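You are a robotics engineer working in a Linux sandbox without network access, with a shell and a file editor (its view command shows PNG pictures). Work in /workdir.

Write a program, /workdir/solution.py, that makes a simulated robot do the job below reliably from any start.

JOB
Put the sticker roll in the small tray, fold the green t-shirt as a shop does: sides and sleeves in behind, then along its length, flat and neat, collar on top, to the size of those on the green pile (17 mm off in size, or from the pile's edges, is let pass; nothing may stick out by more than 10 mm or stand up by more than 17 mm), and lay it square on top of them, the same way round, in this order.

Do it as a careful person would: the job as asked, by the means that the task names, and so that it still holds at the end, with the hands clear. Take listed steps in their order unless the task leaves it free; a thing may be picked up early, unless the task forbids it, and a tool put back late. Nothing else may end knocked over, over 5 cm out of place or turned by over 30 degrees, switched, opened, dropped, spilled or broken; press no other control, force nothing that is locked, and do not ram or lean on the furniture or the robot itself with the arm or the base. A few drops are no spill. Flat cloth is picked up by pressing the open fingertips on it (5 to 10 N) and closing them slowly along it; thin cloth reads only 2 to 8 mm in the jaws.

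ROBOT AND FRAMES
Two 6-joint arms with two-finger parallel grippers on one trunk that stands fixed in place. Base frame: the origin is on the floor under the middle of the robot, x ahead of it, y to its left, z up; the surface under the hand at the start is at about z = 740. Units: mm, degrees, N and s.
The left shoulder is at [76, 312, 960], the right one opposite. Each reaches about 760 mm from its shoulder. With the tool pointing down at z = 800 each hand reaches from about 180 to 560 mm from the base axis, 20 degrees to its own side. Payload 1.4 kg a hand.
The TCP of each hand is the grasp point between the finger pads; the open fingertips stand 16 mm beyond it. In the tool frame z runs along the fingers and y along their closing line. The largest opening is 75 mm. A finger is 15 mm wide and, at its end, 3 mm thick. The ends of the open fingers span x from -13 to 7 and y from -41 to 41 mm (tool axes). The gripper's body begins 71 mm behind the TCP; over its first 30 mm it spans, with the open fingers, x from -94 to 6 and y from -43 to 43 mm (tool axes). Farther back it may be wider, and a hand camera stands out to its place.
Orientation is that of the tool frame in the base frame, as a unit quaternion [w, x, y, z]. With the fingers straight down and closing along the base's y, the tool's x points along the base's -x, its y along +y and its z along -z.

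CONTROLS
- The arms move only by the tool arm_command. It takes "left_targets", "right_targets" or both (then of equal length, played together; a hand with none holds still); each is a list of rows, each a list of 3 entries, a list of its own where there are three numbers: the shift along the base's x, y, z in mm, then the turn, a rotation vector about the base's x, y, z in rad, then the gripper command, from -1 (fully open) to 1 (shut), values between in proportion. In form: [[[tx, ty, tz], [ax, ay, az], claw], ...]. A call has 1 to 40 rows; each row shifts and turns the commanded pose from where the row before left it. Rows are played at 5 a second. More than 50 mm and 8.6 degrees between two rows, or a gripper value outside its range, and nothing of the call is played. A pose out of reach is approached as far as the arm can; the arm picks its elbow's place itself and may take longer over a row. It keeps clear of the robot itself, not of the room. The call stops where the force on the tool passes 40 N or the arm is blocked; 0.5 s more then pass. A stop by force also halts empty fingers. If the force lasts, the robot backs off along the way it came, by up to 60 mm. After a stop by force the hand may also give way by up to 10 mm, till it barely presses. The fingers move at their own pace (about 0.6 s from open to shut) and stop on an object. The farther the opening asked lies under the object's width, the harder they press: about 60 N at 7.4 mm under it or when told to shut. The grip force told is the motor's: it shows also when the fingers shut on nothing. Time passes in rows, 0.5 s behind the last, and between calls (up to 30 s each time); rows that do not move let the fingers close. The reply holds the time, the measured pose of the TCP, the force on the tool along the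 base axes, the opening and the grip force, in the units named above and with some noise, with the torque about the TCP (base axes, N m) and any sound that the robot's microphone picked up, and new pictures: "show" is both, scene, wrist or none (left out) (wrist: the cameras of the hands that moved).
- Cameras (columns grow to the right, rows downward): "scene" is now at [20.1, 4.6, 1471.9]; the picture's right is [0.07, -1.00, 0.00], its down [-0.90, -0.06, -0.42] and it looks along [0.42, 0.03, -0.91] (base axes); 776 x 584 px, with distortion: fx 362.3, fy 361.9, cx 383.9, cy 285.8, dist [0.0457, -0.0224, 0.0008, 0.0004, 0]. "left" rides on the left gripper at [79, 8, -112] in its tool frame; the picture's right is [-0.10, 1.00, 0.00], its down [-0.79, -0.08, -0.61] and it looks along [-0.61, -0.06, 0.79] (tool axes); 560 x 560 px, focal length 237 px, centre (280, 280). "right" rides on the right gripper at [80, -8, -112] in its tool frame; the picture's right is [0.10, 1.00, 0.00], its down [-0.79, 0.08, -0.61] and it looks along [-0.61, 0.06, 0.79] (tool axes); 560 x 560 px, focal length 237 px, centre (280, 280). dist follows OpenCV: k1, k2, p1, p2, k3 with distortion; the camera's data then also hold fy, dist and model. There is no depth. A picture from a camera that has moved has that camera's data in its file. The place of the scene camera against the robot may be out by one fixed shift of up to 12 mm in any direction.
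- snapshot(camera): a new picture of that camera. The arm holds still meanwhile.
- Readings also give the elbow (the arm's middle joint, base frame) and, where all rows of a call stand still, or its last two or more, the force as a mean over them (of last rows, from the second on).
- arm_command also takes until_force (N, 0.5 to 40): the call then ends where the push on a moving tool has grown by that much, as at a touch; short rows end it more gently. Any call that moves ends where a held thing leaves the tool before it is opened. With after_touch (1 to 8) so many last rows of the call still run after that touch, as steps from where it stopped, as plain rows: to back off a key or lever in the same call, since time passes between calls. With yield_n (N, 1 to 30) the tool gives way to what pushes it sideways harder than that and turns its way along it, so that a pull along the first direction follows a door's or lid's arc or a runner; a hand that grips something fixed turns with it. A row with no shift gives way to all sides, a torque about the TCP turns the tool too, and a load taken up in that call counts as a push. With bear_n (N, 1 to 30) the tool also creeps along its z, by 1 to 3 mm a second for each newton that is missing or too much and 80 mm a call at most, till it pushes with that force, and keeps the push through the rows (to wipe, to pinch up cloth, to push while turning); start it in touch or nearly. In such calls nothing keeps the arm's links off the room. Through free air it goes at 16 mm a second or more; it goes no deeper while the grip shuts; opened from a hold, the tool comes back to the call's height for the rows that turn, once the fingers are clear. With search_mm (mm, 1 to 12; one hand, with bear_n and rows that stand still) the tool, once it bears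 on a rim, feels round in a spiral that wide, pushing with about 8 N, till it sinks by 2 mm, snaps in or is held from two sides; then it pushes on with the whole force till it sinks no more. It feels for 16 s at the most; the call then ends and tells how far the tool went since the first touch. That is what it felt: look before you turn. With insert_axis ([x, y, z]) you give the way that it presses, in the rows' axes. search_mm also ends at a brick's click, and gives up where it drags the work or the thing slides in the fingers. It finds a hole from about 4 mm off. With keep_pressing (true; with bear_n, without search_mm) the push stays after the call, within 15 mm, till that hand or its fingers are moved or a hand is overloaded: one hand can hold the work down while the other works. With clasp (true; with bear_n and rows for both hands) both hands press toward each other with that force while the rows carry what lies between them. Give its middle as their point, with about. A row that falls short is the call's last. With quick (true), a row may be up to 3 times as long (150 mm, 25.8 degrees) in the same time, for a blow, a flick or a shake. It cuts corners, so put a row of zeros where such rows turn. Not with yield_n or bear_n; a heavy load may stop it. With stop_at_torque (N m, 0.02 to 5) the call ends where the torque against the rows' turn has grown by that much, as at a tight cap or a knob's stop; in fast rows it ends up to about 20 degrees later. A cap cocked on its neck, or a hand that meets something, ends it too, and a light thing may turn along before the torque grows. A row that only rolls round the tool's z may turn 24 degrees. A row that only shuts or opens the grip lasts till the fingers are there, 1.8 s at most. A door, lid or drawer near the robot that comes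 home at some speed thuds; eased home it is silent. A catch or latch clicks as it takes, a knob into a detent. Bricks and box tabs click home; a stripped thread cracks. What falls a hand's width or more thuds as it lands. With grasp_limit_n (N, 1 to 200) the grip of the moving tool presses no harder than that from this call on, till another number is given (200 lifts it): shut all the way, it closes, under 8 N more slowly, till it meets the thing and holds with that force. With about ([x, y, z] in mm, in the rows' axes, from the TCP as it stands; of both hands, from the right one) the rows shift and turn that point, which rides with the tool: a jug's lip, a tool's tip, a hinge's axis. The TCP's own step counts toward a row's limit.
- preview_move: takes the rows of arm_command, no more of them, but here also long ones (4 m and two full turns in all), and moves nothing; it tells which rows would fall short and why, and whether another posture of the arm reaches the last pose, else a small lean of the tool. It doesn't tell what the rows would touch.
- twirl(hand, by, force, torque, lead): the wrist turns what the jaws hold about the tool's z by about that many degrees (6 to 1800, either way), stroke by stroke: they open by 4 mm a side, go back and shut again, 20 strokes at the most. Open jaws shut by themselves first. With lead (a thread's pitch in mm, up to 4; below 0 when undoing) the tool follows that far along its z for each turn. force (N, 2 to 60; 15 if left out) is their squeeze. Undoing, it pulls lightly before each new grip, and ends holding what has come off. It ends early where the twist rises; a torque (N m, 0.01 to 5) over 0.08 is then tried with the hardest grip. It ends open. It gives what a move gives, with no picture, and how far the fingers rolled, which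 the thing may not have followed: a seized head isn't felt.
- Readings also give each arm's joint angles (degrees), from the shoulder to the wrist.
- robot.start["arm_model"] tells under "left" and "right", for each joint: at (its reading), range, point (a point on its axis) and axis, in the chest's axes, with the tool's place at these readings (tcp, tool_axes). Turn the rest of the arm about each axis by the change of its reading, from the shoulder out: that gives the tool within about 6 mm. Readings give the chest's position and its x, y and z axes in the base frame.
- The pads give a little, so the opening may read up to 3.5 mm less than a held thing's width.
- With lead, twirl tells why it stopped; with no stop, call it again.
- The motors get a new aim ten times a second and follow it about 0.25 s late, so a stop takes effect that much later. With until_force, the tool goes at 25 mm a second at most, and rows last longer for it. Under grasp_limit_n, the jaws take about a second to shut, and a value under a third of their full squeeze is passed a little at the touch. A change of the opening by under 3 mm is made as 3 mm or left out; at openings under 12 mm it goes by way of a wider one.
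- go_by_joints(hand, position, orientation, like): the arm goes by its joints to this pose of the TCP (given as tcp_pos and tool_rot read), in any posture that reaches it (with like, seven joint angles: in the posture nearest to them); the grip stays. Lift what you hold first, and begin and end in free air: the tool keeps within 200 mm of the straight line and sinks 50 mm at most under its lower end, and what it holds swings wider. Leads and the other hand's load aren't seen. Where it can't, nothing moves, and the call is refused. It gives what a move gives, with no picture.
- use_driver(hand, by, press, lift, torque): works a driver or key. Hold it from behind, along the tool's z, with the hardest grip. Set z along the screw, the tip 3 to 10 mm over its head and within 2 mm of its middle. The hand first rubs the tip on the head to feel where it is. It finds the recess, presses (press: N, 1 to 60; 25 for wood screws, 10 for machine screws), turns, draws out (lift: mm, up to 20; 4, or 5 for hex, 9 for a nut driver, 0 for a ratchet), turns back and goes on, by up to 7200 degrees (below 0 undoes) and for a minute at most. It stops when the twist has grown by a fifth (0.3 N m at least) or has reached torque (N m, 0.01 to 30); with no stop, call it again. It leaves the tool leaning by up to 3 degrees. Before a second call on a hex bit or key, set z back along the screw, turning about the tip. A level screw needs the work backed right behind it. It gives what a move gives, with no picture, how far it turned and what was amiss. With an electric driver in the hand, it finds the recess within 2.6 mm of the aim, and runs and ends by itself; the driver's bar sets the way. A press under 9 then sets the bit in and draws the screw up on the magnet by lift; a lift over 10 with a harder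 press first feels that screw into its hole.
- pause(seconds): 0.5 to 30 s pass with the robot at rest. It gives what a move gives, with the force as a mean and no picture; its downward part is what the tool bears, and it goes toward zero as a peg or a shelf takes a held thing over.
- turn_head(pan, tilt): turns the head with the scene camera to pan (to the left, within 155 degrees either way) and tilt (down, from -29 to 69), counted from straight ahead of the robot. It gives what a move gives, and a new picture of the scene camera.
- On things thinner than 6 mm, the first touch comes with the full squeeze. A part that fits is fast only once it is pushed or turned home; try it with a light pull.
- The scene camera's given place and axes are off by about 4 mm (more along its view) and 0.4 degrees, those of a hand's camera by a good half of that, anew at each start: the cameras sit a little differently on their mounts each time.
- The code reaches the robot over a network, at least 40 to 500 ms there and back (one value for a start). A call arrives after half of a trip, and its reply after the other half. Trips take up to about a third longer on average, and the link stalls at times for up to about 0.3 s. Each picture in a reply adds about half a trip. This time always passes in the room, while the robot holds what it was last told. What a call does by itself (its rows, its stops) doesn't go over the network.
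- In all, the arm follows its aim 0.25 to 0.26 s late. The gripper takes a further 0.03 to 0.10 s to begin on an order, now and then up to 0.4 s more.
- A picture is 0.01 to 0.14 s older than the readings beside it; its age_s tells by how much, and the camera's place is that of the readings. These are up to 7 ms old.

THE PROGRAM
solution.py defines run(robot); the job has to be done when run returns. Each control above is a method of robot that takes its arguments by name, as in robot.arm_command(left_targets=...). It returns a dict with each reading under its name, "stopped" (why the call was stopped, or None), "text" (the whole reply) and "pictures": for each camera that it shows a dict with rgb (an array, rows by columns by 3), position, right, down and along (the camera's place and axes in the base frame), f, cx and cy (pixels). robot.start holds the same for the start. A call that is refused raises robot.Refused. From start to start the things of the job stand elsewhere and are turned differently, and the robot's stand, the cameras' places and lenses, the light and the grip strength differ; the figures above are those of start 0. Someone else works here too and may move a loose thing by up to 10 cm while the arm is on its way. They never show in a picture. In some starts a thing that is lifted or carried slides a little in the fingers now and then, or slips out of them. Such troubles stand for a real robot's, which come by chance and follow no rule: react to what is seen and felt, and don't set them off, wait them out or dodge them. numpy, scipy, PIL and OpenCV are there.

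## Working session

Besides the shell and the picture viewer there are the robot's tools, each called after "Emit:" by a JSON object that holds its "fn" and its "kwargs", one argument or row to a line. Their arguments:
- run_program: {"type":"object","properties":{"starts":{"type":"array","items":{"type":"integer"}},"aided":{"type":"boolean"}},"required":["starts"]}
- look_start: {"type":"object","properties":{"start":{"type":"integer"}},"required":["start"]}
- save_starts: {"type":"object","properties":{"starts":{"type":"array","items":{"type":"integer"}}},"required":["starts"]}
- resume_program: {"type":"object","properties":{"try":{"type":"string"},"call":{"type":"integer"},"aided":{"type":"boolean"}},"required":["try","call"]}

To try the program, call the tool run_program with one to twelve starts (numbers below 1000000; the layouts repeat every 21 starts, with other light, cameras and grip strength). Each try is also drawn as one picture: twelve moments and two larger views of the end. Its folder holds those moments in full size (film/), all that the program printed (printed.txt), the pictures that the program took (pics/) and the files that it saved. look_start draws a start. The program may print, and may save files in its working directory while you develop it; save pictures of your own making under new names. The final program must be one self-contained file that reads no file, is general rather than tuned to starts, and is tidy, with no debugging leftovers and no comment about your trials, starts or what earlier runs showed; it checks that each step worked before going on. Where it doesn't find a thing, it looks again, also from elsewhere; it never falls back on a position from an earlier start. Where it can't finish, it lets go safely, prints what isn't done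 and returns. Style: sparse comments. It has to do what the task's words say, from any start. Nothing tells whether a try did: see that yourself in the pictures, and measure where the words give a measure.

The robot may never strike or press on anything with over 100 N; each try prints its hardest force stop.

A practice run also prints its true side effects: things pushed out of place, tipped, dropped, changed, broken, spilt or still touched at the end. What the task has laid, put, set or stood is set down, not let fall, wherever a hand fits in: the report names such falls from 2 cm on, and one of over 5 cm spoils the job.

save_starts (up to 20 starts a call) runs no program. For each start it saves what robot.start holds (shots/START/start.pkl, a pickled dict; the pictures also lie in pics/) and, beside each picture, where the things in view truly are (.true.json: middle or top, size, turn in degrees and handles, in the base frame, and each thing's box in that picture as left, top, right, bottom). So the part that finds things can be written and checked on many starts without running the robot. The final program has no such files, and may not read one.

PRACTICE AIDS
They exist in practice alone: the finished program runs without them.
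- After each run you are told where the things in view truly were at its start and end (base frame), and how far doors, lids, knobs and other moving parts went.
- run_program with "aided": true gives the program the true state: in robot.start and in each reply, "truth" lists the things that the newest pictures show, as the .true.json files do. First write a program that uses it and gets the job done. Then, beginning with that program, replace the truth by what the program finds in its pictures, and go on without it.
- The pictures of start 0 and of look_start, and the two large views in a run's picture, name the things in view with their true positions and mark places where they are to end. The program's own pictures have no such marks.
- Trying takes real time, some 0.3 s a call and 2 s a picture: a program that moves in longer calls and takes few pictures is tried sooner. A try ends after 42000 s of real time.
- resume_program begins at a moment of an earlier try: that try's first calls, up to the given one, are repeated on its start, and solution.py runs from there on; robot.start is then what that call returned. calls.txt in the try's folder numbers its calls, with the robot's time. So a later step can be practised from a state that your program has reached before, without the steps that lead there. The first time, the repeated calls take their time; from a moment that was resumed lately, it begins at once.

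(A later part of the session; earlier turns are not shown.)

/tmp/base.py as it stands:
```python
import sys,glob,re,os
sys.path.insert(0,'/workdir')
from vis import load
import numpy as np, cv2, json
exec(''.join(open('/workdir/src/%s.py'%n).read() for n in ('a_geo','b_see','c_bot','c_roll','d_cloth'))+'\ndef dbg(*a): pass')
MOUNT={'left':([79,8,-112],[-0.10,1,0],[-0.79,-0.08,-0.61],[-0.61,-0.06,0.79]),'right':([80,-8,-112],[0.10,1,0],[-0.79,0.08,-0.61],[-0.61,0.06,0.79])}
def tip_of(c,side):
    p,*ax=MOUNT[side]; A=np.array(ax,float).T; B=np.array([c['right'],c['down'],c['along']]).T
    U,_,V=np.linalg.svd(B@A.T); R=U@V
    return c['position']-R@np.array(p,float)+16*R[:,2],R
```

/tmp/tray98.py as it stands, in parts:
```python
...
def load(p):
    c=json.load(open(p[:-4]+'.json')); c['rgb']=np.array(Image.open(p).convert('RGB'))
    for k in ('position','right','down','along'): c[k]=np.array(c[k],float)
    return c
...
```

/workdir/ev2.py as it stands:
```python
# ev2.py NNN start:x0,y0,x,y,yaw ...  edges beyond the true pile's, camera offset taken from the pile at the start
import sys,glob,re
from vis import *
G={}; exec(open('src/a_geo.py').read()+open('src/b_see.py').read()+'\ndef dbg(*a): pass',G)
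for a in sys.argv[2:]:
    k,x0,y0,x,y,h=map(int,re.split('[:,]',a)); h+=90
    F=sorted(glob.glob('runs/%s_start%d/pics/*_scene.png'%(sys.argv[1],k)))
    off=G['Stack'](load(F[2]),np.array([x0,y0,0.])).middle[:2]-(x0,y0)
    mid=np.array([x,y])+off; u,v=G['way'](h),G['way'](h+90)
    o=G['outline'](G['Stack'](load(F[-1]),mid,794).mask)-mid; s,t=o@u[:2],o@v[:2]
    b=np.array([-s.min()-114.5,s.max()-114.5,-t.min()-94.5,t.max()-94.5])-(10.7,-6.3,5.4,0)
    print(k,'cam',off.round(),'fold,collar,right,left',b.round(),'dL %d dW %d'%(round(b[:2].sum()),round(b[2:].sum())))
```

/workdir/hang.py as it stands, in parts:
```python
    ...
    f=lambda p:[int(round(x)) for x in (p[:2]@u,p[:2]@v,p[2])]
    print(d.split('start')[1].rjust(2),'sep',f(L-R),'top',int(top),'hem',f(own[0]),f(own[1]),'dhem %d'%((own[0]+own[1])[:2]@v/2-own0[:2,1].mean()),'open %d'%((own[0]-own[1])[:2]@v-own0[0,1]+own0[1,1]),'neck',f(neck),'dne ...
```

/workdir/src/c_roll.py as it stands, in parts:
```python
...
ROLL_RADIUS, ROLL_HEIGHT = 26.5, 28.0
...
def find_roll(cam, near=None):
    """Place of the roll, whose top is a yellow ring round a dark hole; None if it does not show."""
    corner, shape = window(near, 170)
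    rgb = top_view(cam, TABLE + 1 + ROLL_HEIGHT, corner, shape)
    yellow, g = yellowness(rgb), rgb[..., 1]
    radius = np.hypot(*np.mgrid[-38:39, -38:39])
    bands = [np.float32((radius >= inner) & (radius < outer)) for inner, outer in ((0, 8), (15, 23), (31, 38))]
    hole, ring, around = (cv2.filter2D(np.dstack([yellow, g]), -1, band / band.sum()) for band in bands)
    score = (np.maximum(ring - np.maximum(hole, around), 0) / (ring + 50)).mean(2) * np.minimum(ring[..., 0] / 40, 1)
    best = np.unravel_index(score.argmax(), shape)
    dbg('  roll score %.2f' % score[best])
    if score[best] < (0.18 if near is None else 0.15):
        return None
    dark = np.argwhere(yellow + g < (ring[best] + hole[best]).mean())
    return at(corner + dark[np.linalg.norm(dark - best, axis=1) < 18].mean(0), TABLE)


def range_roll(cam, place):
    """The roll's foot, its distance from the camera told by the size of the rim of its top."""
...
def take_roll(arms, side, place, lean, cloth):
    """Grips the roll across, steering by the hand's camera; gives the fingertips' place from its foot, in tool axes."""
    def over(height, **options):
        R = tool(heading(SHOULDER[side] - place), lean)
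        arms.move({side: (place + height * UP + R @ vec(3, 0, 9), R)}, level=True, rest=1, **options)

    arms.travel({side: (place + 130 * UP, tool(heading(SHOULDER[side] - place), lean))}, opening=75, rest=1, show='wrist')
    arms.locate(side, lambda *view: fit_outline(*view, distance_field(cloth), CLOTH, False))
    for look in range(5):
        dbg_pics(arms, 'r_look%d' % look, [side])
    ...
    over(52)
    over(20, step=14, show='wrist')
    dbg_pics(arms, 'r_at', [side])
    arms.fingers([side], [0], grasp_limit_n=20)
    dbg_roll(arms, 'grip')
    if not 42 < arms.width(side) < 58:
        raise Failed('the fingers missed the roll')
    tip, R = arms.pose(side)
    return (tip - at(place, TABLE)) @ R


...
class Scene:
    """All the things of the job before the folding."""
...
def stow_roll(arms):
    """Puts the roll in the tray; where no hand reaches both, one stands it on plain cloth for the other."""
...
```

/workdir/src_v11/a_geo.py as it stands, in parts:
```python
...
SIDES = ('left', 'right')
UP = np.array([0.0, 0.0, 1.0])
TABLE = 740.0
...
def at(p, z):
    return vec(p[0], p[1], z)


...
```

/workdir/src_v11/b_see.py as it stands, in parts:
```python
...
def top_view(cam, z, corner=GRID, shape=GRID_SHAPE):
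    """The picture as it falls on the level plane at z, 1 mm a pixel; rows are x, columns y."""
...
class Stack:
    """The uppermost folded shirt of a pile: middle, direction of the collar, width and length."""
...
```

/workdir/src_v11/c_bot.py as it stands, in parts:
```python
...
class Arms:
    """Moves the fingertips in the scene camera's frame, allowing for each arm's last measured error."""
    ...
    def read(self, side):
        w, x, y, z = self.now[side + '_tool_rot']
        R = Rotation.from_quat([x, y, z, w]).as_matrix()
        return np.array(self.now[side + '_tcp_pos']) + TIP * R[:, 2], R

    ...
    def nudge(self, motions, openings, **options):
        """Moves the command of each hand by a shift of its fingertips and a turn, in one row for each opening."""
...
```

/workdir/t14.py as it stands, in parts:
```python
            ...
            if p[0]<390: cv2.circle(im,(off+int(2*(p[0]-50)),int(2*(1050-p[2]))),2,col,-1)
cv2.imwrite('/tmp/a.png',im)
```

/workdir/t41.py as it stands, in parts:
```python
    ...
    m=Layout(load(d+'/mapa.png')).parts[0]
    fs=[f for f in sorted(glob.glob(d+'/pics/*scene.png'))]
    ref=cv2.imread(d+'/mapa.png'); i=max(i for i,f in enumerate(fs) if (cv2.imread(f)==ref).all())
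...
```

```bash
cd /workdir && python3 - <<'E'
p='/workdir/src/c_roll.py'; s=open(p).read()
def rep(a,b):
    global s
    assert s.count(a)==1,a
    s=s.replace(a,b)
rep('''    rgb = top_view(cam, TABLE + 1 + ROLL_HEIGHT, corner, shape)
''','''    foot = TABLE if near is None else near[2]
    rgb = top_view(cam, foot + ROLL_HEIGHT, corner, shape)
''')
rep("axis=1) < 18].mean(0), TABLE)","axis=1) < 18].mean(0), foot)")
rep('''    return (tip - at(place, TABLE)) @ R
''','''    # Slowly and with pauses, so that cloth under the roll does not come along.
    for _ in range(3):
        arms.nudge({side: 14 * UP}, [0] * 3)
    return (tip - at(place, TABLE)) @ R
''')
rep("Grips the roll across, steering","Picks the roll up, steering")
open(p,'w').write(s)
E
cat > src/x9.py <<'E'


def run(robot):
    arms = Arms(robot)
    stow_roll(arms)
E
./mk.sh x9.py
```

```text
(no output)
```

Emit:
{"fn": "run_program", "kwargs": {
  "starts": [108,109,98,119,111,112,103,104,99,114,94,75]
}}

```text
start 108: the program ran to its end; ended at 74 s after 56 calls; force stops 0; side effects: none; picture: runs/053_start108/film.png
truly, at the start (base frame, mm): sticker roll middle [402.0, 421.0, 754.0], turned 55.0 degrees; prize dish top [621.0, -303.0, 744.0], turned 170.0 degrees; green t-shirt middle [415.0, 85.0, 742.0], its own corners (two of the hem, then the upper outer ends) [[553.0, 335.0, 742.0], [222.0, 295.0, 742.0], [178.0, -59.0, 743.0], [679.0, 1.0, 743.0]], the middle of its top edge [439.0, -116.0, 742.0], 100% lying open; folded green t-shirt middle [406.0, -259.0, 771.0], turned -86.0 degrees; folded green t-shirt middle [405.0, -256.0, 750.0], turned -89.0 degrees
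truly, at the end (base frame, mm): sticker roll middle [628.0, -313.0, 758.0], turned -41.0 degrees; prize dish top [621.0, -303.0, 744.0], turned 170.0 degrees; green t-shirt middle [415.0, 85.0, 742.0], its own corners (two of the hem, then the upper outer ends) [[553.0, 335.0, 742.0], [222.0, 295.0, 742.0], [178.0, -59.0, 742.0], [679.0, 1.0, 743.0]], the middle of its top edge [439.0, -116.0, 742.0], 100% lying open; folded green t-shirt middle [406.0, -259.0, 771.0], turned -86.0 degrees; folded green t-shirt middle [405.0, -256.0, 750.0], turned -89.0 degrees

start 109: the program ran to its end; ended at 121 s after 80 calls; force stops 0; side effects: none; picture: runs/053_start109/film.png
truly, at the start (base frame, mm): sticker roll middle [425.0, 365.0, 754.0], turned 29.0 degrees; prize dish top [601.0, -327.0, 744.0], turned 173.0 degrees; green t-shirt middle [439.0, 47.0, 742.0], its own corners (two of the hem, then the upper outer ends) [[610.0, 276.0, 742.0], [277.0, 282.0, 742.0], [185.0, -63.0, 743.0], [690.0, -72.0, 743.0]], the middle of its top edge [436.0, -156.0, 742.0], 100% lying open; folded green t-shirt middle [385.0, -316.0, 771.0], turned -77.0 degrees; folded green t-shirt middle [384.0, -309.0, 750.0], turned -80.0 degrees; small tray middle [601.0, -327.0, 751.0], turned 173.0 degrees
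truly, at the end (base frame, mm): sticker roll middle [607.0, -328.0, 758.0], turned -71.0 degrees; prize dish top [601.0, -327.0, 744.0], turned 173.0 degrees; green t-shirt middle [439.0, 47.0, 742.0], its own corners (two of the hem, then the upper outer ends) [[610.0, 276.0, 742.0], [277.0, 282.0, 742.0], [185.0, -63.0, 742.0], [690.0, -72.0, 742.0]], the middle of its top edge [436.0, -156.0, 742.0], 100% lying open; folded green t-shirt middle [385.0, -316.0, 771.0], turned -77.0 degrees; folded green t-shirt middle [384.0, -309.0, 750.0], turned -80.0 degrees
Trying again: the roll slipped out of the fingers.

start 98: the program ran to its end; ended at 60 s after 56 calls; force stops 0; side effects: none; picture: runs/053_start98/film.png
truly, at the start (base frame, mm): sticker roll middle [501.0, 201.0, 754.0], turned -74.0 degrees; prize dish top [650.0, -519.0, 744.0], turned 174.0 degrees; green t-shirt middle [487.0, -137.0, 742.0], its own corners (two of the hem, then the upper outer ends) [[661.0, 90.0, 742.0], [328.0, 100.0, 742.0], [232.0, -244.0, 743.0], [736.0, -259.0, 743.0]], the middle of its top edge [481.0, -339.0, 742.0], 100% lying open; folded green t-shirt middle [446.0, -491.0, 771.0], turned -96.0 degrees; folded green t-shirt middle [445.0, -489.0, 750.0], turned -99.0 degrees
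truly, at the end (base frame, mm): sticker roll middle [671.0, -529.0, 758.0], turned -164.0 degrees; prize dish top [650.0, -519.0, 744.0], turned 174.0 degrees; green t-shirt middle [487.0, -137.0, 742.0], its own corners (two of the hem, then the upper outer ends) [[661.0, 90.0, 742.0], [328.0, 100.0, 742.0], [232.0, -244.0, 742.0], [736.0, -259.0, 742.0]], the middle of its top edge [481.0, -339.0, 742.0], 100% lying open; folded green t-shirt middle [446.0, -491.0, 771.0], turned -96.0 degrees; folded green t-shirt middle [445.0, -489.0, 750.0], turned -99.0 degrees

start 119: the program ran to its end; ended at 63 s after 58 calls; force stops 0; side effects: none; picture: runs/053_start119/film.png
truly, at the start (base frame, mm): sticker roll middle [501.0, 201.0, 754.0], turned -74.0 degrees; prize dish top [650.0, -519.0, 744.0], turned 174.0 degrees; green t-shirt middle [487.0, -137.0, 742.0], its own corners (two of the hem, then the upper outer ends) [[661.0, 90.0, 742.0], [328.0, 100.0, 742.0], [232.0, -244.0, 743.0], [736.0, -259.0, 743.0]], the middle of its top edge [481.0, -339.0, 742.0], 100% lying open; folded green t-shirt middle [446.0, -491.0, 771.0], turned -96.0 degrees; folded green t-shirt middle [445.0, -489.0, 750.0], turned -99.0 degrees
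truly, at the end (base frame, mm): sticker roll middle [652.0, -522.0, 758.0], turned -162.0 degrees; prize dish top [650.0, -519.0, 744.0], turned 174.0 degrees; green t-shirt middle [487.0, -137.0, 742.0], its own corners (two of the hem, then the upper outer ends) [[661.0, 90.0, 742.0], [328.0, 100.0, 742.0], [232.0, -244.0, 743.0], [736.0, -259.0, 743.0]], the middle of its top edge [481.0, -339.0, 742.0], 100% lying open; folded green t-shirt middle [446.0, -491.0, 771.0], turned -96.0 degrees; folded green t-shirt middle [445.0, -489.0, 750.0], turned -99.0 degrees

start 111: the program ran to its end; ended at 68 s after 58 calls; force stops 0; side effects: none; picture: runs/053_start111/film.png
truly, at the start (base frame, mm): sticker roll middle [437.0, 368.0, 754.0], turned -34.0 degrees; prize dish top [658.0, -340.0, 744.0], turned -178.0 degrees; green t-shirt middle [444.0, 15.0, 742.0], its own corners (two of the hem, then the upper outer ends) [[584.0, 264.0, 742.0], [253.0, 228.0, 742.0], [206.0, -126.0, 743.0], [707.0, -71.0, 743.0]], the middle of its top edge [466.0, -186.0, 742.0], 100% lying open; folded green t-shirt middle [451.0, -349.0, 771.0], turned -84.0 degrees; folded green t-shirt middle [451.0, -344.0, 750.0], turned -86.0 degrees
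truly, at the end (base frame, mm): sticker roll middle [658.0, -339.0, 758.0], turned -127.0 degrees; prize dish top [658.0, -340.0, 744.0], turned -178.0 degrees; green t-shirt middle [444.0, 15.0, 742.0], its own corners (two of the hem, then the upper outer ends) [[584.0, 264.0, 742.0], [253.0, 228.0, 742.0], [206.0, -126.0, 743.0], [707.0, -71.0, 743.0]], the middle of its top edge [466.0, -186.0, 742.0], 100% lying open; folded green t-shirt middle [451.0, -349.0, 771.0], turned -84.0 degrees; folded green t-shirt middle [451.0, -344.0, 750.0], turned -86.0 degrees

start 112: the program ran to its end; ended at 92 s after 80 calls; force stops 0; side effects: none; picture: runs/053_start112/film.png
truly, at the start (base frame, mm): sticker roll middle [441.0, 458.0, 754.0], turned 69.0 degrees; prize dish top [636.0, -193.0, 744.0], turned -175.0 degrees; green t-shirt middle [416.0, 119.0, 742.0], its own corners (two of the hem, then the upper outer ends) [[547.0, 372.0, 742.0], [217.0, 324.0, 742.0], [183.0, -31.0, 743.0], [682.0, 42.0, 743.0]], the middle of its top edge [445.0, -82.0, 742.0], 100% lying open; folded green t-shirt middle [423.0, -240.0, 771.0], turned -70.0 degrees; folded green t-shirt middle [421.0, -232.0, 750.0], turned -72.0 degrees; small tray middle [636.0, -193.0, 751.0], turned -175.0 degrees
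truly, at the end (base frame, mm): sticker roll middle [643.0, -190.0, 758.0], turned -35.0 degrees; prize dish top [636.0, -193.0, 744.0], turned -175.0 degrees; green t-shirt middle [416.0, 119.0, 742.0], its own corners (two of the hem, then the upper outer ends) [[547.0, 372.0, 742.0], [217.0, 324.0, 742.0], [183.0, -32.0, 742.0], [682.0, 42.0, 742.0]], the middle of its top edge [445.0, -82.0, 742.0], 100% lying open; folded green t-shirt middle [423.0, -240.0, 771.0], turned -70.0 degrees; folded green t-shirt middle [421.0, -232.0, 750.0], turned -72.0 degrees
Trying again: the roll slipped out of the fingers.

start 103: the program ran to its end; ended at 118 s after 102 calls; force stops 0; side effects: none; picture: runs/053_start103/film.png
truly, at the start (base frame, mm): sticker roll middle [358.0, 362.0, 754.0], turned -148.0 degrees; prize dish top [657.0, -238.0, 744.0], turned -175.0 degrees; green t-shirt middle [427.0, 90.0, 742.0], its own corners (two of the hem, then the upper outer ends) [[555.0, 346.0, 742.0], [226.0, 293.0, 742.0], [196.0, -63.0, 743.0], [694.0, 17.0, 743.0]], the middle of its top edge [459.0, -110.0, 742.0], 100% lying open; folded green t-shirt middle [462.0, -289.0, 771.0], turned -82.0 degrees; folded green t-shirt middle [461.0, -284.0, 750.0], turned -84.0 degrees; small tray middle [657.0, -238.0, 751.0], turned -175.0 degrees
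truly, at the end (base frame, mm): sticker roll middle [656.0, -239.0, 758.0], turned 139.0 degrees; prize dish top [657.0, -238.0, 744.0], turned -175.0 degrees; green t-shirt middle [427.0, 90.0, 742.0], its own corners (two of the hem, then the upper outer ends) [[555.0, 346.0, 742.0], [226.0, 293.0, 742.0], [196.0, -63.0, 742.0], [695.0, 17.0, 742.0]], the middle of its top edge [459.0, -110.0, 742.0], 100% lying open; folded green t-shirt middle [462.0, -289.0, 771.0], turned -82.0 degrees; folded green t-shirt middle [461.0, -284.0, 750.0], turned -84.0 degrees
Trying again: the roll slipped out of the fingers.
Trying again: the roll slipped out of the fingers.

start 104: the program ran to its end; ended at 77 s after 56 calls; force stops 0; side effects: none; picture: runs/053_start104/film.png
truly, at the start (base frame, mm): sticker roll middle [454.0, 275.0, 754.0], turned 110.0 degrees; prize dish top [615.0, -391.0, 744.0], turned -180.0 degrees; green t-shirt middle [422.0, -35.0, 742.0], its own corners (two of the hem, then the upper outer ends) [[576.0, 206.0, 742.0], [244.0, 188.0, 742.0], [177.0, -163.0, 743.0], [681.0, -135.0, 743.0]], the middle of its top edge [433.0, -237.0, 742.0], 100% lying open; folded green t-shirt middle [411.0, -398.0, 771.0], turned -85.0 degrees; folded green t-shirt middle [411.0, -391.0, 750.0], turned -88.0 degrees; small tray middle [615.0, -391.0, 751.0], turned -180.0 degrees
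truly, at the end (base frame, mm): sticker roll middle [618.0, -392.0, 758.0], turned 18.0 degrees; prize dish top [615.0, -391.0, 744.0], turned -180.0 degrees; green t-shirt middle [422.0, -35.0, 742.0], its own corners (two of the hem, then the upper outer ends) [[576.0, 206.0, 742.0], [244.0, 188.0, 742.0], [176.0, -163.0, 742.0], [681.0, -136.0, 743.0]], the middle of its top edge [433.0, -237.0, 742.0], 100% lying open; folded green t-shirt middle [411.0, -398.0, 771.0], turned -85.0 degrees; folded green t-shirt middle [411.0, -391.0, 750.0], turned -88.0 degrees

start 99: the program ran to its end; ended at 63 s after 56 calls; force stops 0; side effects: none; picture: runs/053_start99/film.png
truly, at the start (base frame, mm): sticker roll middle [477.0, 339.0, 754.0], turned 177.0 degrees; prize dish top [601.0, -375.0, 744.0], turned 168.0 degrees; green t-shirt middle [447.0, 44.0, 742.0], its own corners (two of the hem, then the upper outer ends) [[618.0, 272.0, 742.0], [285.0, 279.0, 742.0], [192.0, -66.0, 743.0], [697.0, -76.0, 743.0]], the middle of its top edge [443.0, -159.0, 742.0], 100% lying open; folded green t-shirt middle [394.0, -313.0, 771.0], turned -96.0 degrees; folded green t-shirt middle [392.0, -311.0, 750.0], turned -98.0 degrees; small tray middle [601.0, -375.0, 751.0], turned 168.0 degrees
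truly, at the end (base frame, mm): sticker roll middle [606.0, -375.0, 758.0], turned 83.0 degrees; prize dish top [601.0, -375.0, 744.0], turned 168.0 degrees; green t-shirt middle [447.0, 44.0, 742.0], its own corners (two of the hem, then the upper outer ends) [[618.0, 272.0, 742.0], [285.0, 279.0, 742.0], [192.0, -66.0, 743.0], [697.0, -76.0, 743.0]], the middle of its top edge [443.0, -159.0, 742.0], 100% lying open; folded green t-shirt middle [394.0, -313.0, 771.0], turned -96.0 degrees; folded green t-shirt middle [392.0, -311.0, 750.0], turned -98.0 degrees; small tray middle [601.0, -375.0, 751.0], turned 168.0 degrees

start 114: the program ran to its end; ended at 56 s after 54 calls; force stops 0; side effects: none; picture: runs/053_start114/film.png
truly, at the start (base frame, mm): sticker roll middle [525.0, 240.0, 754.0], turned -62.0 degrees; green t-shirt middle [422.0, -74.0, 742.0], its own corners (two of the hem, then the upper outer ends) [[554.0, 179.0, 742.0], [224.0, 132.0, 742.0], [188.0, -223.0, 743.0], [688.0, -152.0, 743.0]], the middle of its top edge [450.0, -275.0, 742.0], 100% lying open; folded green t-shirt middle [437.0, -443.0, 771.0], turned -81.0 degrees; folded green t-shirt middle [437.0, -437.0, 750.0], turned -84.0 degrees; footstool leg middle [567.0, 572.0, 619.0], turned -176.0 degrees
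truly, at the end (base frame, mm): sticker roll middle [652.0, -427.0, 758.0], turned -148.0 degrees; prize dish top [646.0, -423.0, 744.0], turned -176.0 degrees; green t-shirt middle [422.0, -74.0, 742.0], its own corners (two of the hem, then the upper outer ends) [[554.0, 179.0, 742.0], [224.0, 132.0, 742.0], [188.0, -223.0, 742.0], [688.0, -152.0, 742.0]], the middle of its top edge [450.0, -275.0, 742.0], 100% lying open; folded green t-shirt middle [437.0, -443.0, 771.0], turned -81.0 degrees; folded green t-shirt middle [437.0, -437.0, 750.0], turned -84.0 degrees

start 94: the program ran to its end; ended at 68 s after 56 calls; force stops 0; side effects: none; picture: runs/053_start94/film.png
truly, at the start (base frame, mm): sticker roll middle [374.0, 333.0, 754.0], turned -78.0 degrees; prize dish top [633.0, -282.0, 744.0], turned -170.0 degrees; green t-shirt middle [417.0, 49.0, 742.0], its own corners (two of the hem, then the upper outer ends) [[546.0, 304.0, 742.0], [217.0, 252.0, 742.0], [186.0, -103.0, 743.0], [685.0, -25.0, 743.0]], the middle of its top edge [449.0, -151.0, 742.0], 100% lying open; folded green t-shirt middle [428.0, -297.0, 771.0], turned -84.0 degrees; folded green t-shirt middle [426.0, -295.0, 750.0], turned -87.0 degrees; small tray middle [633.0, -282.0, 751.0], turned -170.0 degrees
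truly, at the end (base frame, mm): sticker roll middle [639.0, -281.0, 758.0], turned -159.0 degrees; prize dish top [633.0, -282.0, 744.0], turned -170.0 degrees; green t-shirt middle [417.0, 49.0, 742.0], its own corners (two of the hem, then the upper outer ends) [[546.0, 304.0, 742.0], [217.0, 252.0, 742.0], [186.0, -104.0, 743.0], [685.0, -25.0, 743.0]], the middle of its top edge [449.0, -151.0, 742.0], 100% lying open; folded green t-shirt middle [428.0, -297.0, 771.0], turned -84.0 degrees; folded green t-shirt middle [426.0, -295.0, 750.0], turned -87.0 degrees

start 75: the program ran to its end; ended at 63 s after 56 calls; force stops 0; side effects: none; picture: runs/053_start75/film.png
truly, at the start (base frame, mm): sticker roll middle [368.0, 304.0, 754.0], turned 178.0 degrees; prize dish top [658.0, -322.0, 744.0], turned -177.0 degrees; green t-shirt middle [437.0, 29.0, 742.0], its own corners (two of the hem, then the upper outer ends) [[572.0, 281.0, 742.0], [242.0, 238.0, 742.0], [202.0, -117.0, 743.0], [702.0, -52.0, 743.0]], the middle of its top edge [463.0, -172.0, 742.0], 100% lying open; folded green t-shirt middle [448.0, -333.0, 771.0], turned -85.0 degrees; folded green t-shirt middle [446.0, -330.0, 750.0], turned -87.0 degrees
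truly, at the end (base frame, mm): sticker roll middle [669.0, -320.0, 758.0], turned 96.0 degrees; prize dish top [658.0, -322.0, 744.0], turned -177.0 degrees; green t-shirt middle [437.0, 29.0, 742.0], its own corners (two of the hem, then the upper outer ends) [[572.0, 281.0, 742.0], [242.0, 238.0, 742.0], [202.0, -117.0, 742.0], [702.0, -52.0, 742.0]], the middle of its top edge [463.0, -172.0, 742.0], 100% lying open; folded green t-shirt middle [448.0, -333.0, 771.0], turned -85.0 degrees; folded green t-shirt middle [446.0, -330.0, 750.0], turned -87.0 degrees
```

```bash
cd /workdir && for k in 109 112 103; do echo == $k; grep -E "^ t|ROLL|RT|SCENE" runs/053_start$k/log.txt | cut -c1-110 | awk '/ROLL|SCENE/{print;next} /RT grip/{p=1} p{print} /RT brought/{p=0}'; done; cat > /tmp/q8.py <<'E'
exec(open('/tmp/base.py').read())
for d in sorted(glob.glob('/workdir/runs/%s_start*'%sys.argv[1])):
  o=[]
  for side in SIDES:
    for n in ('r_at','r_tray','r_set'):
        f=d+'/%s_%s.png'%(n,side)
        if not os.path.exists(f): continue
        c=load(f); tip,R=tip_of(c,side); p=find_roll(c,tip-11*UP)
        if p is None: o.append('%s none'%n); continue
        q=range_roll(c,p); o.append('%s %s h%.0f %s'%(side[0],n[2:],tip[2]-q[2],((tip-q)@R).round().astype(int).tolist()) if q is not p else n+' norange')
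  print(d[-8:],' | '.join(o))
E
python3 /tmp/q8.py 053
```

```text
== 109
SCENE [433.66597077 367.08768267 740.        ] [ 615.72311401 -330.71536255  744.        ] [ 394.13496238 -314
ROLL left [433. 366. 737.] 3
ROLL left [432. 366. 737.] 1
RT grip []
 t22.7 w54 n3 L [422, 363, 749] F[2, 1, -2] w50.2 [('l', -170, -1, 0)]  
 t24.3 w60 n3 L [420, 364, 762] F[1, 0, -2] w50.2 [('l', -169, -2, 0)]  
 t26.0 w66 n3 L [422, 363, 778] F[2, 1, -2] w50.2 [('l', -170, -1, 0)]  
 t29.8 w79 n12 L [425, 81, 787] F[-5, 2, 0] w50.2 [('l', 150, 0, 0)]  
RT brought []
SCENE [440.98290598  87.91666667 740.        ] [ 615.65390015 -330.76922607  744.        ] [ 394.14233852 -314
ROLL right [441.  83. 745.] 7
ROLL right [442.  85. 744.] 3
RT grip []
 t60.3 w311 n3 R [438, 82, 757] F[1, 2, -1] w51.3 [('r', -135, 18, 0)]  
 t62.2 w346 n3 R [435, 80, 764] F[3, 4, -1] w51.3 [('r', -134, 17, 0)]  
 t64.3 w353 n3 R [436, 80, 777] F[1, 1, -2] w51.3 [('r', -135, 17, 0)]  
 t66.7 w370 n18 R [479, -19, 788] F[0, 1, 0] w39.4 [('r', -146, 19, 0)] stopped in row 5 (right hand): the hel
 t70.8 w379 n14 R [615, -333, 803] F[-5, 0, 0] w0.0 [('r', 177, 22, 0)]  
RT brought []
SCENE [444.62785863  38.54677755 740.        ] [ 615.71542358 -330.7769165   744.        ] [ 394.16188651 -315
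ROLL right [442.  37. 743.] 4
ROLL right [445.  36. 743.] 2
RT grip []
 t95.5 w479 n3 R [440, 32, 751] F[5, 3, -1] w51.0 [('r', -139, 18, 0)]  
 t97.1 w497 n3 R [436, 29, 758] F[-2, 0, -2] w51.0 [('r', -139, 17, 0)]  
 t98.6 w504 n3 R [437, 30, 773] F[-3, -3, 0] w51.0 [('r', -139, 17, 0)]  
 t104.9 w523 n18 R [612, -333, 795] F[4, 0, 0] w51.0 [('r', 177, 20, -1)]  
RT brought []
SCENE [ 622.25       -331.38362069  740.        ] [ 615.31542969 -330.47695923  744.        ] [ 394.03402125 -
== 112
SCENE [446.63983051 471.22457627 740.        ] [ 645.78283691 -188.89306641  744.        ] [ 427.08439483 -234
ROLL left [446. 469. 741.] 3
ROLL left [445. 468. 740.] 2
RT grip []
 t16.6 w44 n3 L [436, 463, 751] F[3, 2, -1] w49.8 [('l', -157, -2, 0)]  
 t17.8 w48 n3 L [436, 462, 761] F[-2, 0, -1] w49.8 [('l', -157, -2, 0)]  
 t19.0 w52 n3 L [435, 463, 776] F[0, 0, -1] w49.8 [('l', -157, -2, 0)]  
 t21.0 w59 n20 L [418, 362, 785] F[2, 0, -2] w35.0 [('l', -170, 0, 0)] stopped in row 5 (left hand): the held 
 t25.0 w67 n16 L [367, -5, 789] F[-3, 3, 0] w0.0 [('l', 136, 0, -1)]  
RT brought []
SCENE [430.06498952 431.58909853 740.        ] [ 645.82421875 -188.8895874   744.        ] [ 427.03722442 -234
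ROLL left [427. 430. 744.] 6
ROLL left [428. 431. 744.] 2
RT grip []
 t43.4 w115 n3 L [416, 428, 754] F[3, 0, -2] w49.8 [('l', -160, -2, 0)]  
 t44.6 w120 n3 L [417, 427, 767] F[-3, 0, 0] w49.8 [('l', -160, -2, 0)]  
 t45.8 w124 n3 L [416, 427, 781] F[-1, -1, -1] w49.8 [('l', -160, -2, 0)]  
 t50.3 w141 n18 L [369, -7, 788] F[0, 1, 0] w49.8 [('l', 136, 0, -1)]  
RT brought []
SCENE [368.65658747  -5.24838013 740.        ] [ 645.86901855 -188.92755127  744.        ] [ 427.13952343 -234
ROLL right [367.  -5. 743.] 4
ROLL right [365.  -3. 742.] 2
RT grip []
 t74.1 w380 n3 R [361, -8, 752] F[2, 2, -2] w50.1 [('r', -136, 26, 0)]  
 t75.3 w397 n3 R [361, -9, 765] F[0, 1, -3] w50.1 [('r', -136, 26, 0)]  
 t76.5 w401 n3 R [361, -9, 779] F[0, 1, 0] w50.1 [('r', -136, 26, 0)]  
 t80.9 w417 n16 R [648, -189, 802] F[3, 1, 0] w50.1 [('r', -169, 27, -1)]  
RT brought []
SCENE [ 653.58256881 -186.25917431  740.        ] [ 645.3449707  -188.81237793  744.        ] [ 426.98921788 -
== 103
SCENE [359.40625    364.01116071 740.        ] [ 654.31469727 -233.90606689  744.        ] [ 456.88673961 -279
ROLL left [362. 366. 743.] 5
ROLL left [367. 366. 742.] 5
RT grip []
 t16.4 w72 n3 L [359, 363, 756] F[0, 0, -2] w49.9 [('l', -168, -1, 0)]  
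 t17.8 w76 n3 L [355, 363, 770] F[1, 0, -3] w49.9 [('l', -168, -2, 0)]  
 t19.1 w80 n3 L [355, 363, 783] F[0, 0, -2] w49.9 [('l', -168, -2, 0)]  
 t22.3 w115 n12 L [381, 248, 792] F[1, -1, -1] w21.8 [('l', 171, 0, 0)] stopped in row 6 (left hand): the held
 t24.2 w120 n6 L [408, 121, 791] F[-3, 1, 0] w0.0 [('l', 153, 0, 0)]  
RT brought []
SCENE [366.11713666 271.09761388 740.        ] [ 654.18231201 -233.8706665   744.        ] [ 456.83909849 -279
ROLL left [366. 270. 745.] 5
ROLL left [369. 270. 742.] 4
RT grip []
 t43.7 w269 n3 L [358, 272, 754] F[1, 0, -2] w50.4 [('l', 174, -2, 0)]  
 t44.9 w280 n3 L [358, 273, 769] F[-1, 1, -1] w50.4 [('l', 174, -2, 0)]  
 t46.2 w284 n3 L [359, 272, 783] F[1, 0, -2] w50.4 [('l', 174, -2, 0)]  
 t48.6 w291 n8 L [422, 125, 789] F[-3, 2, 0] w50.4 [('l', 154, 0, 0)]  
RT brought []
SCENE [417.05922551 120.98633257 740.        ] [ 654.24621582 -233.94671631  744.        ] [ 456.84589344 -279
ROLL right [414. 120. 740.] 3
ROLL right [412. 120. 739.] 3
RT grip []
 t70.7 w429 n3 R [411, 118, 751] F[0, -1, 0] w51.4 [('r', -130, 27, 0)]  
 t72.0 w445 n3 R [406, 112, 754] F[-1, 0, -1] w51.4 [('r', -130, 25, -1)]  
 t73.2 w456 n3 R [405, 112, 767] F[0, -1, -2] w51.4 [('r', -130, 25, 0)]  
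 t76.6 w476 n18 R [517, -14, 795] F[-2, 0, 0] w23.1 [('r', -148, 27, -1)] stopped in row 7 (right hand): the h
 t79.8 w482 n12 R [657, -237, 811] F[-3, 0, 0] w0.8 [('r', -173, 32, 0)]  
RT brought []
SCENE [485.51282051  11.48018648 740.        ] [ 654.21069336 -233.94921875  744.        ] [ 456.72166738 -279
ROLL right [488.  12. 734.] 7
ROLL right [487.   8. 737.] 5
RT grip []
 t99.4 w563 n3 R [485, 8, 746] F[-2, 0, 0] w50.2 [('r', -144, 27, 0)]  
 t100.7 w579 n3 R [478, 3, 750] F[-1, 0, -2] w50.2 [('r', -144, 25, 0)]  
 t102.0 w589 n3 R [479, 4, 766] F[-2, -1, -1] w50.2 [('r', -144, 25, 0)]  
 t105.6 w604 n14 R [658, -236, 808] F[-2, 0, 0] w50.2 [('r', -174, 30, 0)]  
RT brought []
SCENE [ 653.64593301 -233.91626794  740.        ] [ 653.84973145 -233.77923584  744.        ] [ 456.7006441  -
start103 l at h8 [6, -4, -8] | l set h7 [8, 1, -7] | r at h15 [-4, -3, -15] | r tray h13 [2, 1, -16] | r set h14 [5, 0, -19]
start104 l at h13 [6, -3, -13] | l set h12 [8, 0, -12] | r at h17 [6, -3, -21] | r tray h15 [7, -1, -20] | r set h16 [7, -1, -21]
start108 l at h13 [4, -3, -13] | l set h12 [8, -1, -12] | r at h13 [-4, 1, -13] | r tray h13 [0, 3, -14] | r set h13 [1, 3, -14]
start109 l at h13 [3, -2, -13] | l set h13 [6, 1, -13] | r at h12 [-4, 0, -12] | r tray h8 [-2, 0, -8] | r set h8 [-2, 0, -7]
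start111 l at h13 [3, -3, -13] | l set h14 [6, 0, -14] | r at h14 [-6, 0, -13] | r tray h16 [-1, -1, -18] | r set h15 [-3, -1, -16]
start112 l at h10 [5, -4, -10] | l set h8 [8, 1, -8] | r at h7 [-11, 3, -1] | r tray h11 [-1, 0, -12] | r set h11 [-1, 0, -13]
start114 l at h12 [4, -4, -12] | l set h8 [6, 1, -8] | r at h13 [-6, 1, -11] | r tray h15 [-2, 0, -17] | r set h15 [-3, 1, -16]
start119 l at h13 [4, -1, -13] | l set h10 [7, 0, -9] | r at h12 [-7, 0, -10] | r tray h12 [1, -3, -17] | r set h13 [0, -3, -16]
_start75 l at h11 [4, -2, -11] | l set h9 [6, 1, -10] | r at h15 [-5, -1, -15] | r tray h13 [-3, -1, -14] | r set h16 [7, -2, -25]
_start94 l at h12 [5, -2, -12] | l set h10 [7, 1, -10] | r at h13 [-5, -1, -12] | r tray h10 [-1, 0, -11] | r set h10 [-1, 0, -11]
_start98 l at h13 [4, -1, -13] | l set h13 [4, 2, -13] | r at h14 [-9, 1, -11] | r tray h10 [-10, 1, -6] | r_set norange
_start99 l at h10 [5, -4, -10] | l set h8 [6, -1, -8] | r at h13 [-4, 0, -12] | r tray h12 [-5, 0, -11] | r set h12 [-6, 0, -10]
```

```bash
cd /workdir && grep -h "stopped in row" runs/053_start*/log.txt | cut -c60-300 | head -2; cat > /tmp/q9.py <<'E'
exec(open('/tmp/base.py').read())
for d in sum([sorted(glob.glob('/workdir/runs/'+a)) for a in sys.argv[1:]],[]):
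  o=[]
  F=sorted(f for f in glob.glob(d+'/pics/*t.png') if '000_' not in f)
  both=[f for f in F if os.path.exists(re.sub('left|right','scene',f))]
  for f in F[:F.index(both[0])] if both else F:
        side='left' if 'left' in f else 'right'
        c=load(f); tip,R=tip_of(c,side)
        if tip[2]>790: continue
        p=find_roll(c,tip-11*UP)
        if p is None: o.append('%s none'%side[0]); continue
        q=range_roll(c,p); o.append('%s h%2.0f x%2.0f'%(side[0],tip[2]-q[2],((tip-q)@R)[0]) if q is not p else side[0]+' norange')
  print(d[-12:],' | '.join(o), open(d+'/printed.txt').read().count('slipped'))
E
python3 /tmp/q9.py '045_*' '046_*' 053_start109 053_start112 053_start103; grep -l slipped runs/*/printed.txt | tr '\n' ' '
```

```text
 171, 0, 0)] stopped in row 6 (left hand): the held thing left the tool; the commanded pose is now the measured one 
-148, 27, -1)] stopped in row 7 (right hand): the held thing left the tool; the commanded pose is now the measured one 
045_start100 l h17 x 6 | l h13 x 7 | r h 8 x-8 | r h 3 x-7 0
045_start101 l h15 x 6 | l h 9 x 7 | r h11 x-1 | r h10 x 3 0
045_start102 l h14 x 7 | l h12 x 8 | r h 9 x-5 | r h 8 x-4 0
045_start103 l h 8 x 6 | l h13 x 6 | r h18 x 0 | r h18 x 1 | r h15 x 4 1
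045_start104 l h 2 x 2 | l h-0 x 3 | r h14 x 4 | r h16 x11 0
045_start105 l h10 x 3 | l h 6 x 3 | r h13 x-2 | r h11 x-1 0
045_start114 l h15 x 6 | l h12 x10 | r h 5 x-9 | r h 9 x-1 0
/045_start95 l h13 x 6 | l h10 x 8 | r h10 x-5 | r h 8 x-4 0
/045_start96 l h16 x 3 | l h14 x 4 | r h12 x-1 | r none 0
/045_start97 l h11 x 7 | l h13 x 8 | r h14 x-3 | r h11 x-2 0
/045_start98 l h14 x 5 | l h 9 x 8 | r norange | r norange 0
/045_start99 l norange | l h 2 x-0 | l h 2 x-0 | r h 8 x-5 | r h 4 x-5 0
046_start106 l h11 x 6 | l h 9 x 9 | r h 9 x-4 | r h 8 x-4 0
046_start107 l h11 x 6 | l h 9 x 9 | r h12 x-5 | r h11 x-4 0
046_start108 l h 7 x 2 | l h 5 x 5 0
046_start109 l h16 x 5 | l h16 x 8 | r h10 x-5 | r h 5 x-2 0
046_start110 l h 6 x 5 | l h 6 x 4 | r h12 x-2 | r h12 x-0 0
046_start111 l h13 x 4 | l h12 x 8 | r h11 x-3 | r h 8 x-0 0
046_start112 l h12 x 4 | l h10 x 7 | r h17 x-3 | r h14 x-5 0
046_start113 l h10 x 7 | l h11 x 8 | r h 7 x-12 | r h 8 x-7 0
046_start115 l h13 x 6 | l h10 x 7 | r h 9 x-6 | r h 7 x-6 0
046_start117 l h18 x 7 | l h16 x 9 | r h10 x-4 | r h11 x-6 0
046_start119 l h 8 x 4 | l h 4 x 6 | r h11 x-3 | r h12 x 3 0
046_start126 l h 7 x 1 | l h 3 x 3 | r h11 x-4 | r h 9 x 1 0
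053_start109 l h13 x 3 | l h13 x 6 | r h13 x-4 | r h12 x-4 | r h 8 x-2 1
053_start112 l h12 x 5 | l h10 x 5 | l h 8 x 8 | r h 7 x-11 | r h11 x-1 1
053_start103 l h10 x 6 | l h 8 x 6 | l h 7 x 8 | r h18 x-2 | r h15 x-4 | r h14 x 5 2
runs/024_start14/printed.txt runs/030_start2/printed.txt runs/030_start7/printed.txt runs/036_start63/printed.txt runs/036_start79/printed.txt runs/036_start80/printed.txt runs/039_start25/printed.txt runs/039_start28/printed.txt runs/039_start39/printed.txt runs/045_start103/printed.txt runs/053_start103/printed.txt runs/053_start109/printed.txt runs/053_start112/printed.txt 
```

```bash
cd /workdir && for d in runs/044_start*; do echo -n "$d "; grep "^END" $d/log.txt | tail -1; done; diff <(grep -E "^(FIRST_FOLD|LAST_FOLD|PUSH|TUCK|FIRST_DOWN|SECOND_DOWN)" runs/044_start86/solution.py) <(grep -E "^(FIRST_FOLD|LAST_FOLD|PUSH|TUCK|FIRST_DOWN|SECOND_DOWN)" solution.py); cat > /tmp/q10.py <<'E'
import sys,glob,re,json,subprocess
A=[]
for d in sorted(glob.glob('/workdir/runs/%s_start*'%sys.argv[1])):
    k=int(d.split('start')[1]); L=[l for l in open(d+'/log.txt') if l.startswith('END top')]
    if not L: continue
    x,y,h=map(int,re.findall(r'pile \[(-?\d+), (-?\d+)\] (-?\d+)',L[-1])[0])
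    f=glob.glob('/workdir/shots/%d/pics/*.true.json'%(k%21))
    T=[t for g in f for t in (lambda j:j['things'] if isinstance(j,dict) else j)(json.load(open(g))) if t['name'].startswith('folded')]
    p=max(T,key=lambda t:t['centre'][2])
    A.append('%d:%d,%d,%d,%d,%d'%(k,*p['centre'][:2],x,y,h-90))
print(p)
subprocess.run(['python3','ev2.py',sys.argv[1]]+A,cwd='/workdir')
E
python3 /tmp/q10.py 044
```

```text
runs/044_start34 END top 812.0 [[-111, -91], [-109, 89], [95, -92], [84, 101]] own [[78, 43], [64, -39], [55, 39], [51, -25]] neck [101, 4] centre [-13, -1] h pile [429, -318] 2
runs/044_start68 END top 807.0 [[-117, -82], [-112, 88], [91, -92], [87, 96]] own [[80, 38], [59, -25], [45, 65], [44, -30]] neck [102, 6] centre [-13, 6] h pile [434, -341] 7
runs/044_start74 END top 813.0 [[-107, -85], [-109, 76], [95, -93], [86, 93]] own [[67, 41], [81, -33], [50, 56], [44, -50]] neck [99, 4] centre [-10, 0] h pile [406, -409] -9
runs/044_start75 END top 811.0 [[-104, -82], [-96, 90], [95, -90], [93, 96]] own [[98, 31], [92, -32], [52, 53], [41, -42]] neck [108, 6] centre [-2, 1] h pile [443, -319] 2
runs/044_start77 END top 813.0 [[-104, -89], [-113, 73], [89, -95], [72, 108]] own [[78, 45], [85, -35], [55, 36], [62, -19]] neck [81, 1] centre [-10, 0] h pile [456, -490] -6
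runs/044_start79 END top 810.0 [[-104, -89], [-109, 80], [92, -93], [91, 97]] own [[92, 57], [77, -37], [47, 53], [39, -49]] neck [103, 3] centre [-8, 2] h pile [426, -307] 15
runs/044_start80 END top 810.0 [[-114, -87], [-115, 82], [92, -91], [73, 100]] own [[73, 64], [64, -16], [45, 66], [20, -52]] neck [96, 9] centre [-17, 1] h pile [385, -297] -19
runs/044_start83 END top 814.0 [[-96, -95], [-107, 77], [86, -98], [87, 98]] own [[99, 30], [79, -32], [48, 47], [44, -44]] neck [96, 0] centre [-3, -2] h pile [409, -398] 5
runs/044_start84 END top 814.0 [[-119, -83], [-108, 88], [84, -99], [88, 92]] own [[66, 87], [67, -30], [46, 52], [24, -43]] neck [95, -3] centre [-17, 4] h pile [393, -293] -1
runs/044_start86 END top 810.0 [[-109, -79], [-111, 80], [89, -88], [86, 92]] own [[92, 22], [76, -18], [40, 71], [20, -48]] neck [98, 7] centre [-10, 1] h pile [421, -341] 8
runs/044_start93 END top 809.0 [[-110, -84], [-115, 81], [92, -83], [78, 102]] own [[95, 52], [74, -24], [27, 69], [23, -53]] neck [96, 14] centre [-13, 3] h pile [433, -436] 12
runs/044_start94 END top 812.0 [[-113, -80], [-103, 85], [88, -99], [97, 88]] own [[80, 41], [57, -32], [58, 52], [43, -48]] neck [101, -1] centre [-11, 0] h pile [422, -297] 3
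1c1
< FIRST_FOLD, SECOND_FOLD = (90, 95), (174, 188)
---
> FIRST_FOLD, SECOND_FOLD = (93, 95), (173, 188)Traceback (most recent call last):
  File "/tmp/q10.py", line 9, in <module>
    p=max(T,key=lambda t:t['centre'][2])
ValueError: max() iterable argument is empty
```

```bash
cd /workdir && cat > /tmp/ends.py <<'E'
exec(open('/tmp/base.py').read())
ims=[]
for d in sorted(glob.glob('/workdir/runs/%s_start*'%sys.argv[1]),key=lambda d:int(d.split('start')[1])):
    F=sorted(glob.glob(d+'/pics/*scene.png'))
    if len(F)<15: continue
    p0=Scene(load(F[2])).pile; c=load(F[-1])
    try: m=Stack(c,p0.middle,794).middle
    except Exception: m=at(p0.middle,794)
    v=top_view(c,794,m[:2]-(160,150),(450,300))[::-1,::-1,::-1]
    v=cv2.resize(v,None,fx=1.1,fy=1.1,interpolation=cv2.INTER_CUBIC); cv2.putText(v,d.split('start')[1],(5,25),0,0.8,(255,255,255),2); ims.append(v)
while len(ims)%6: ims.append(0*ims[0])
cv2.imwrite('/tmp/a.png',np.vstack([np.hstack(ims[i:i+6]) for i in range(0,len(ims),6)]))
E
python3 /tmp/ends.py 046
```

```text
(no output)
```

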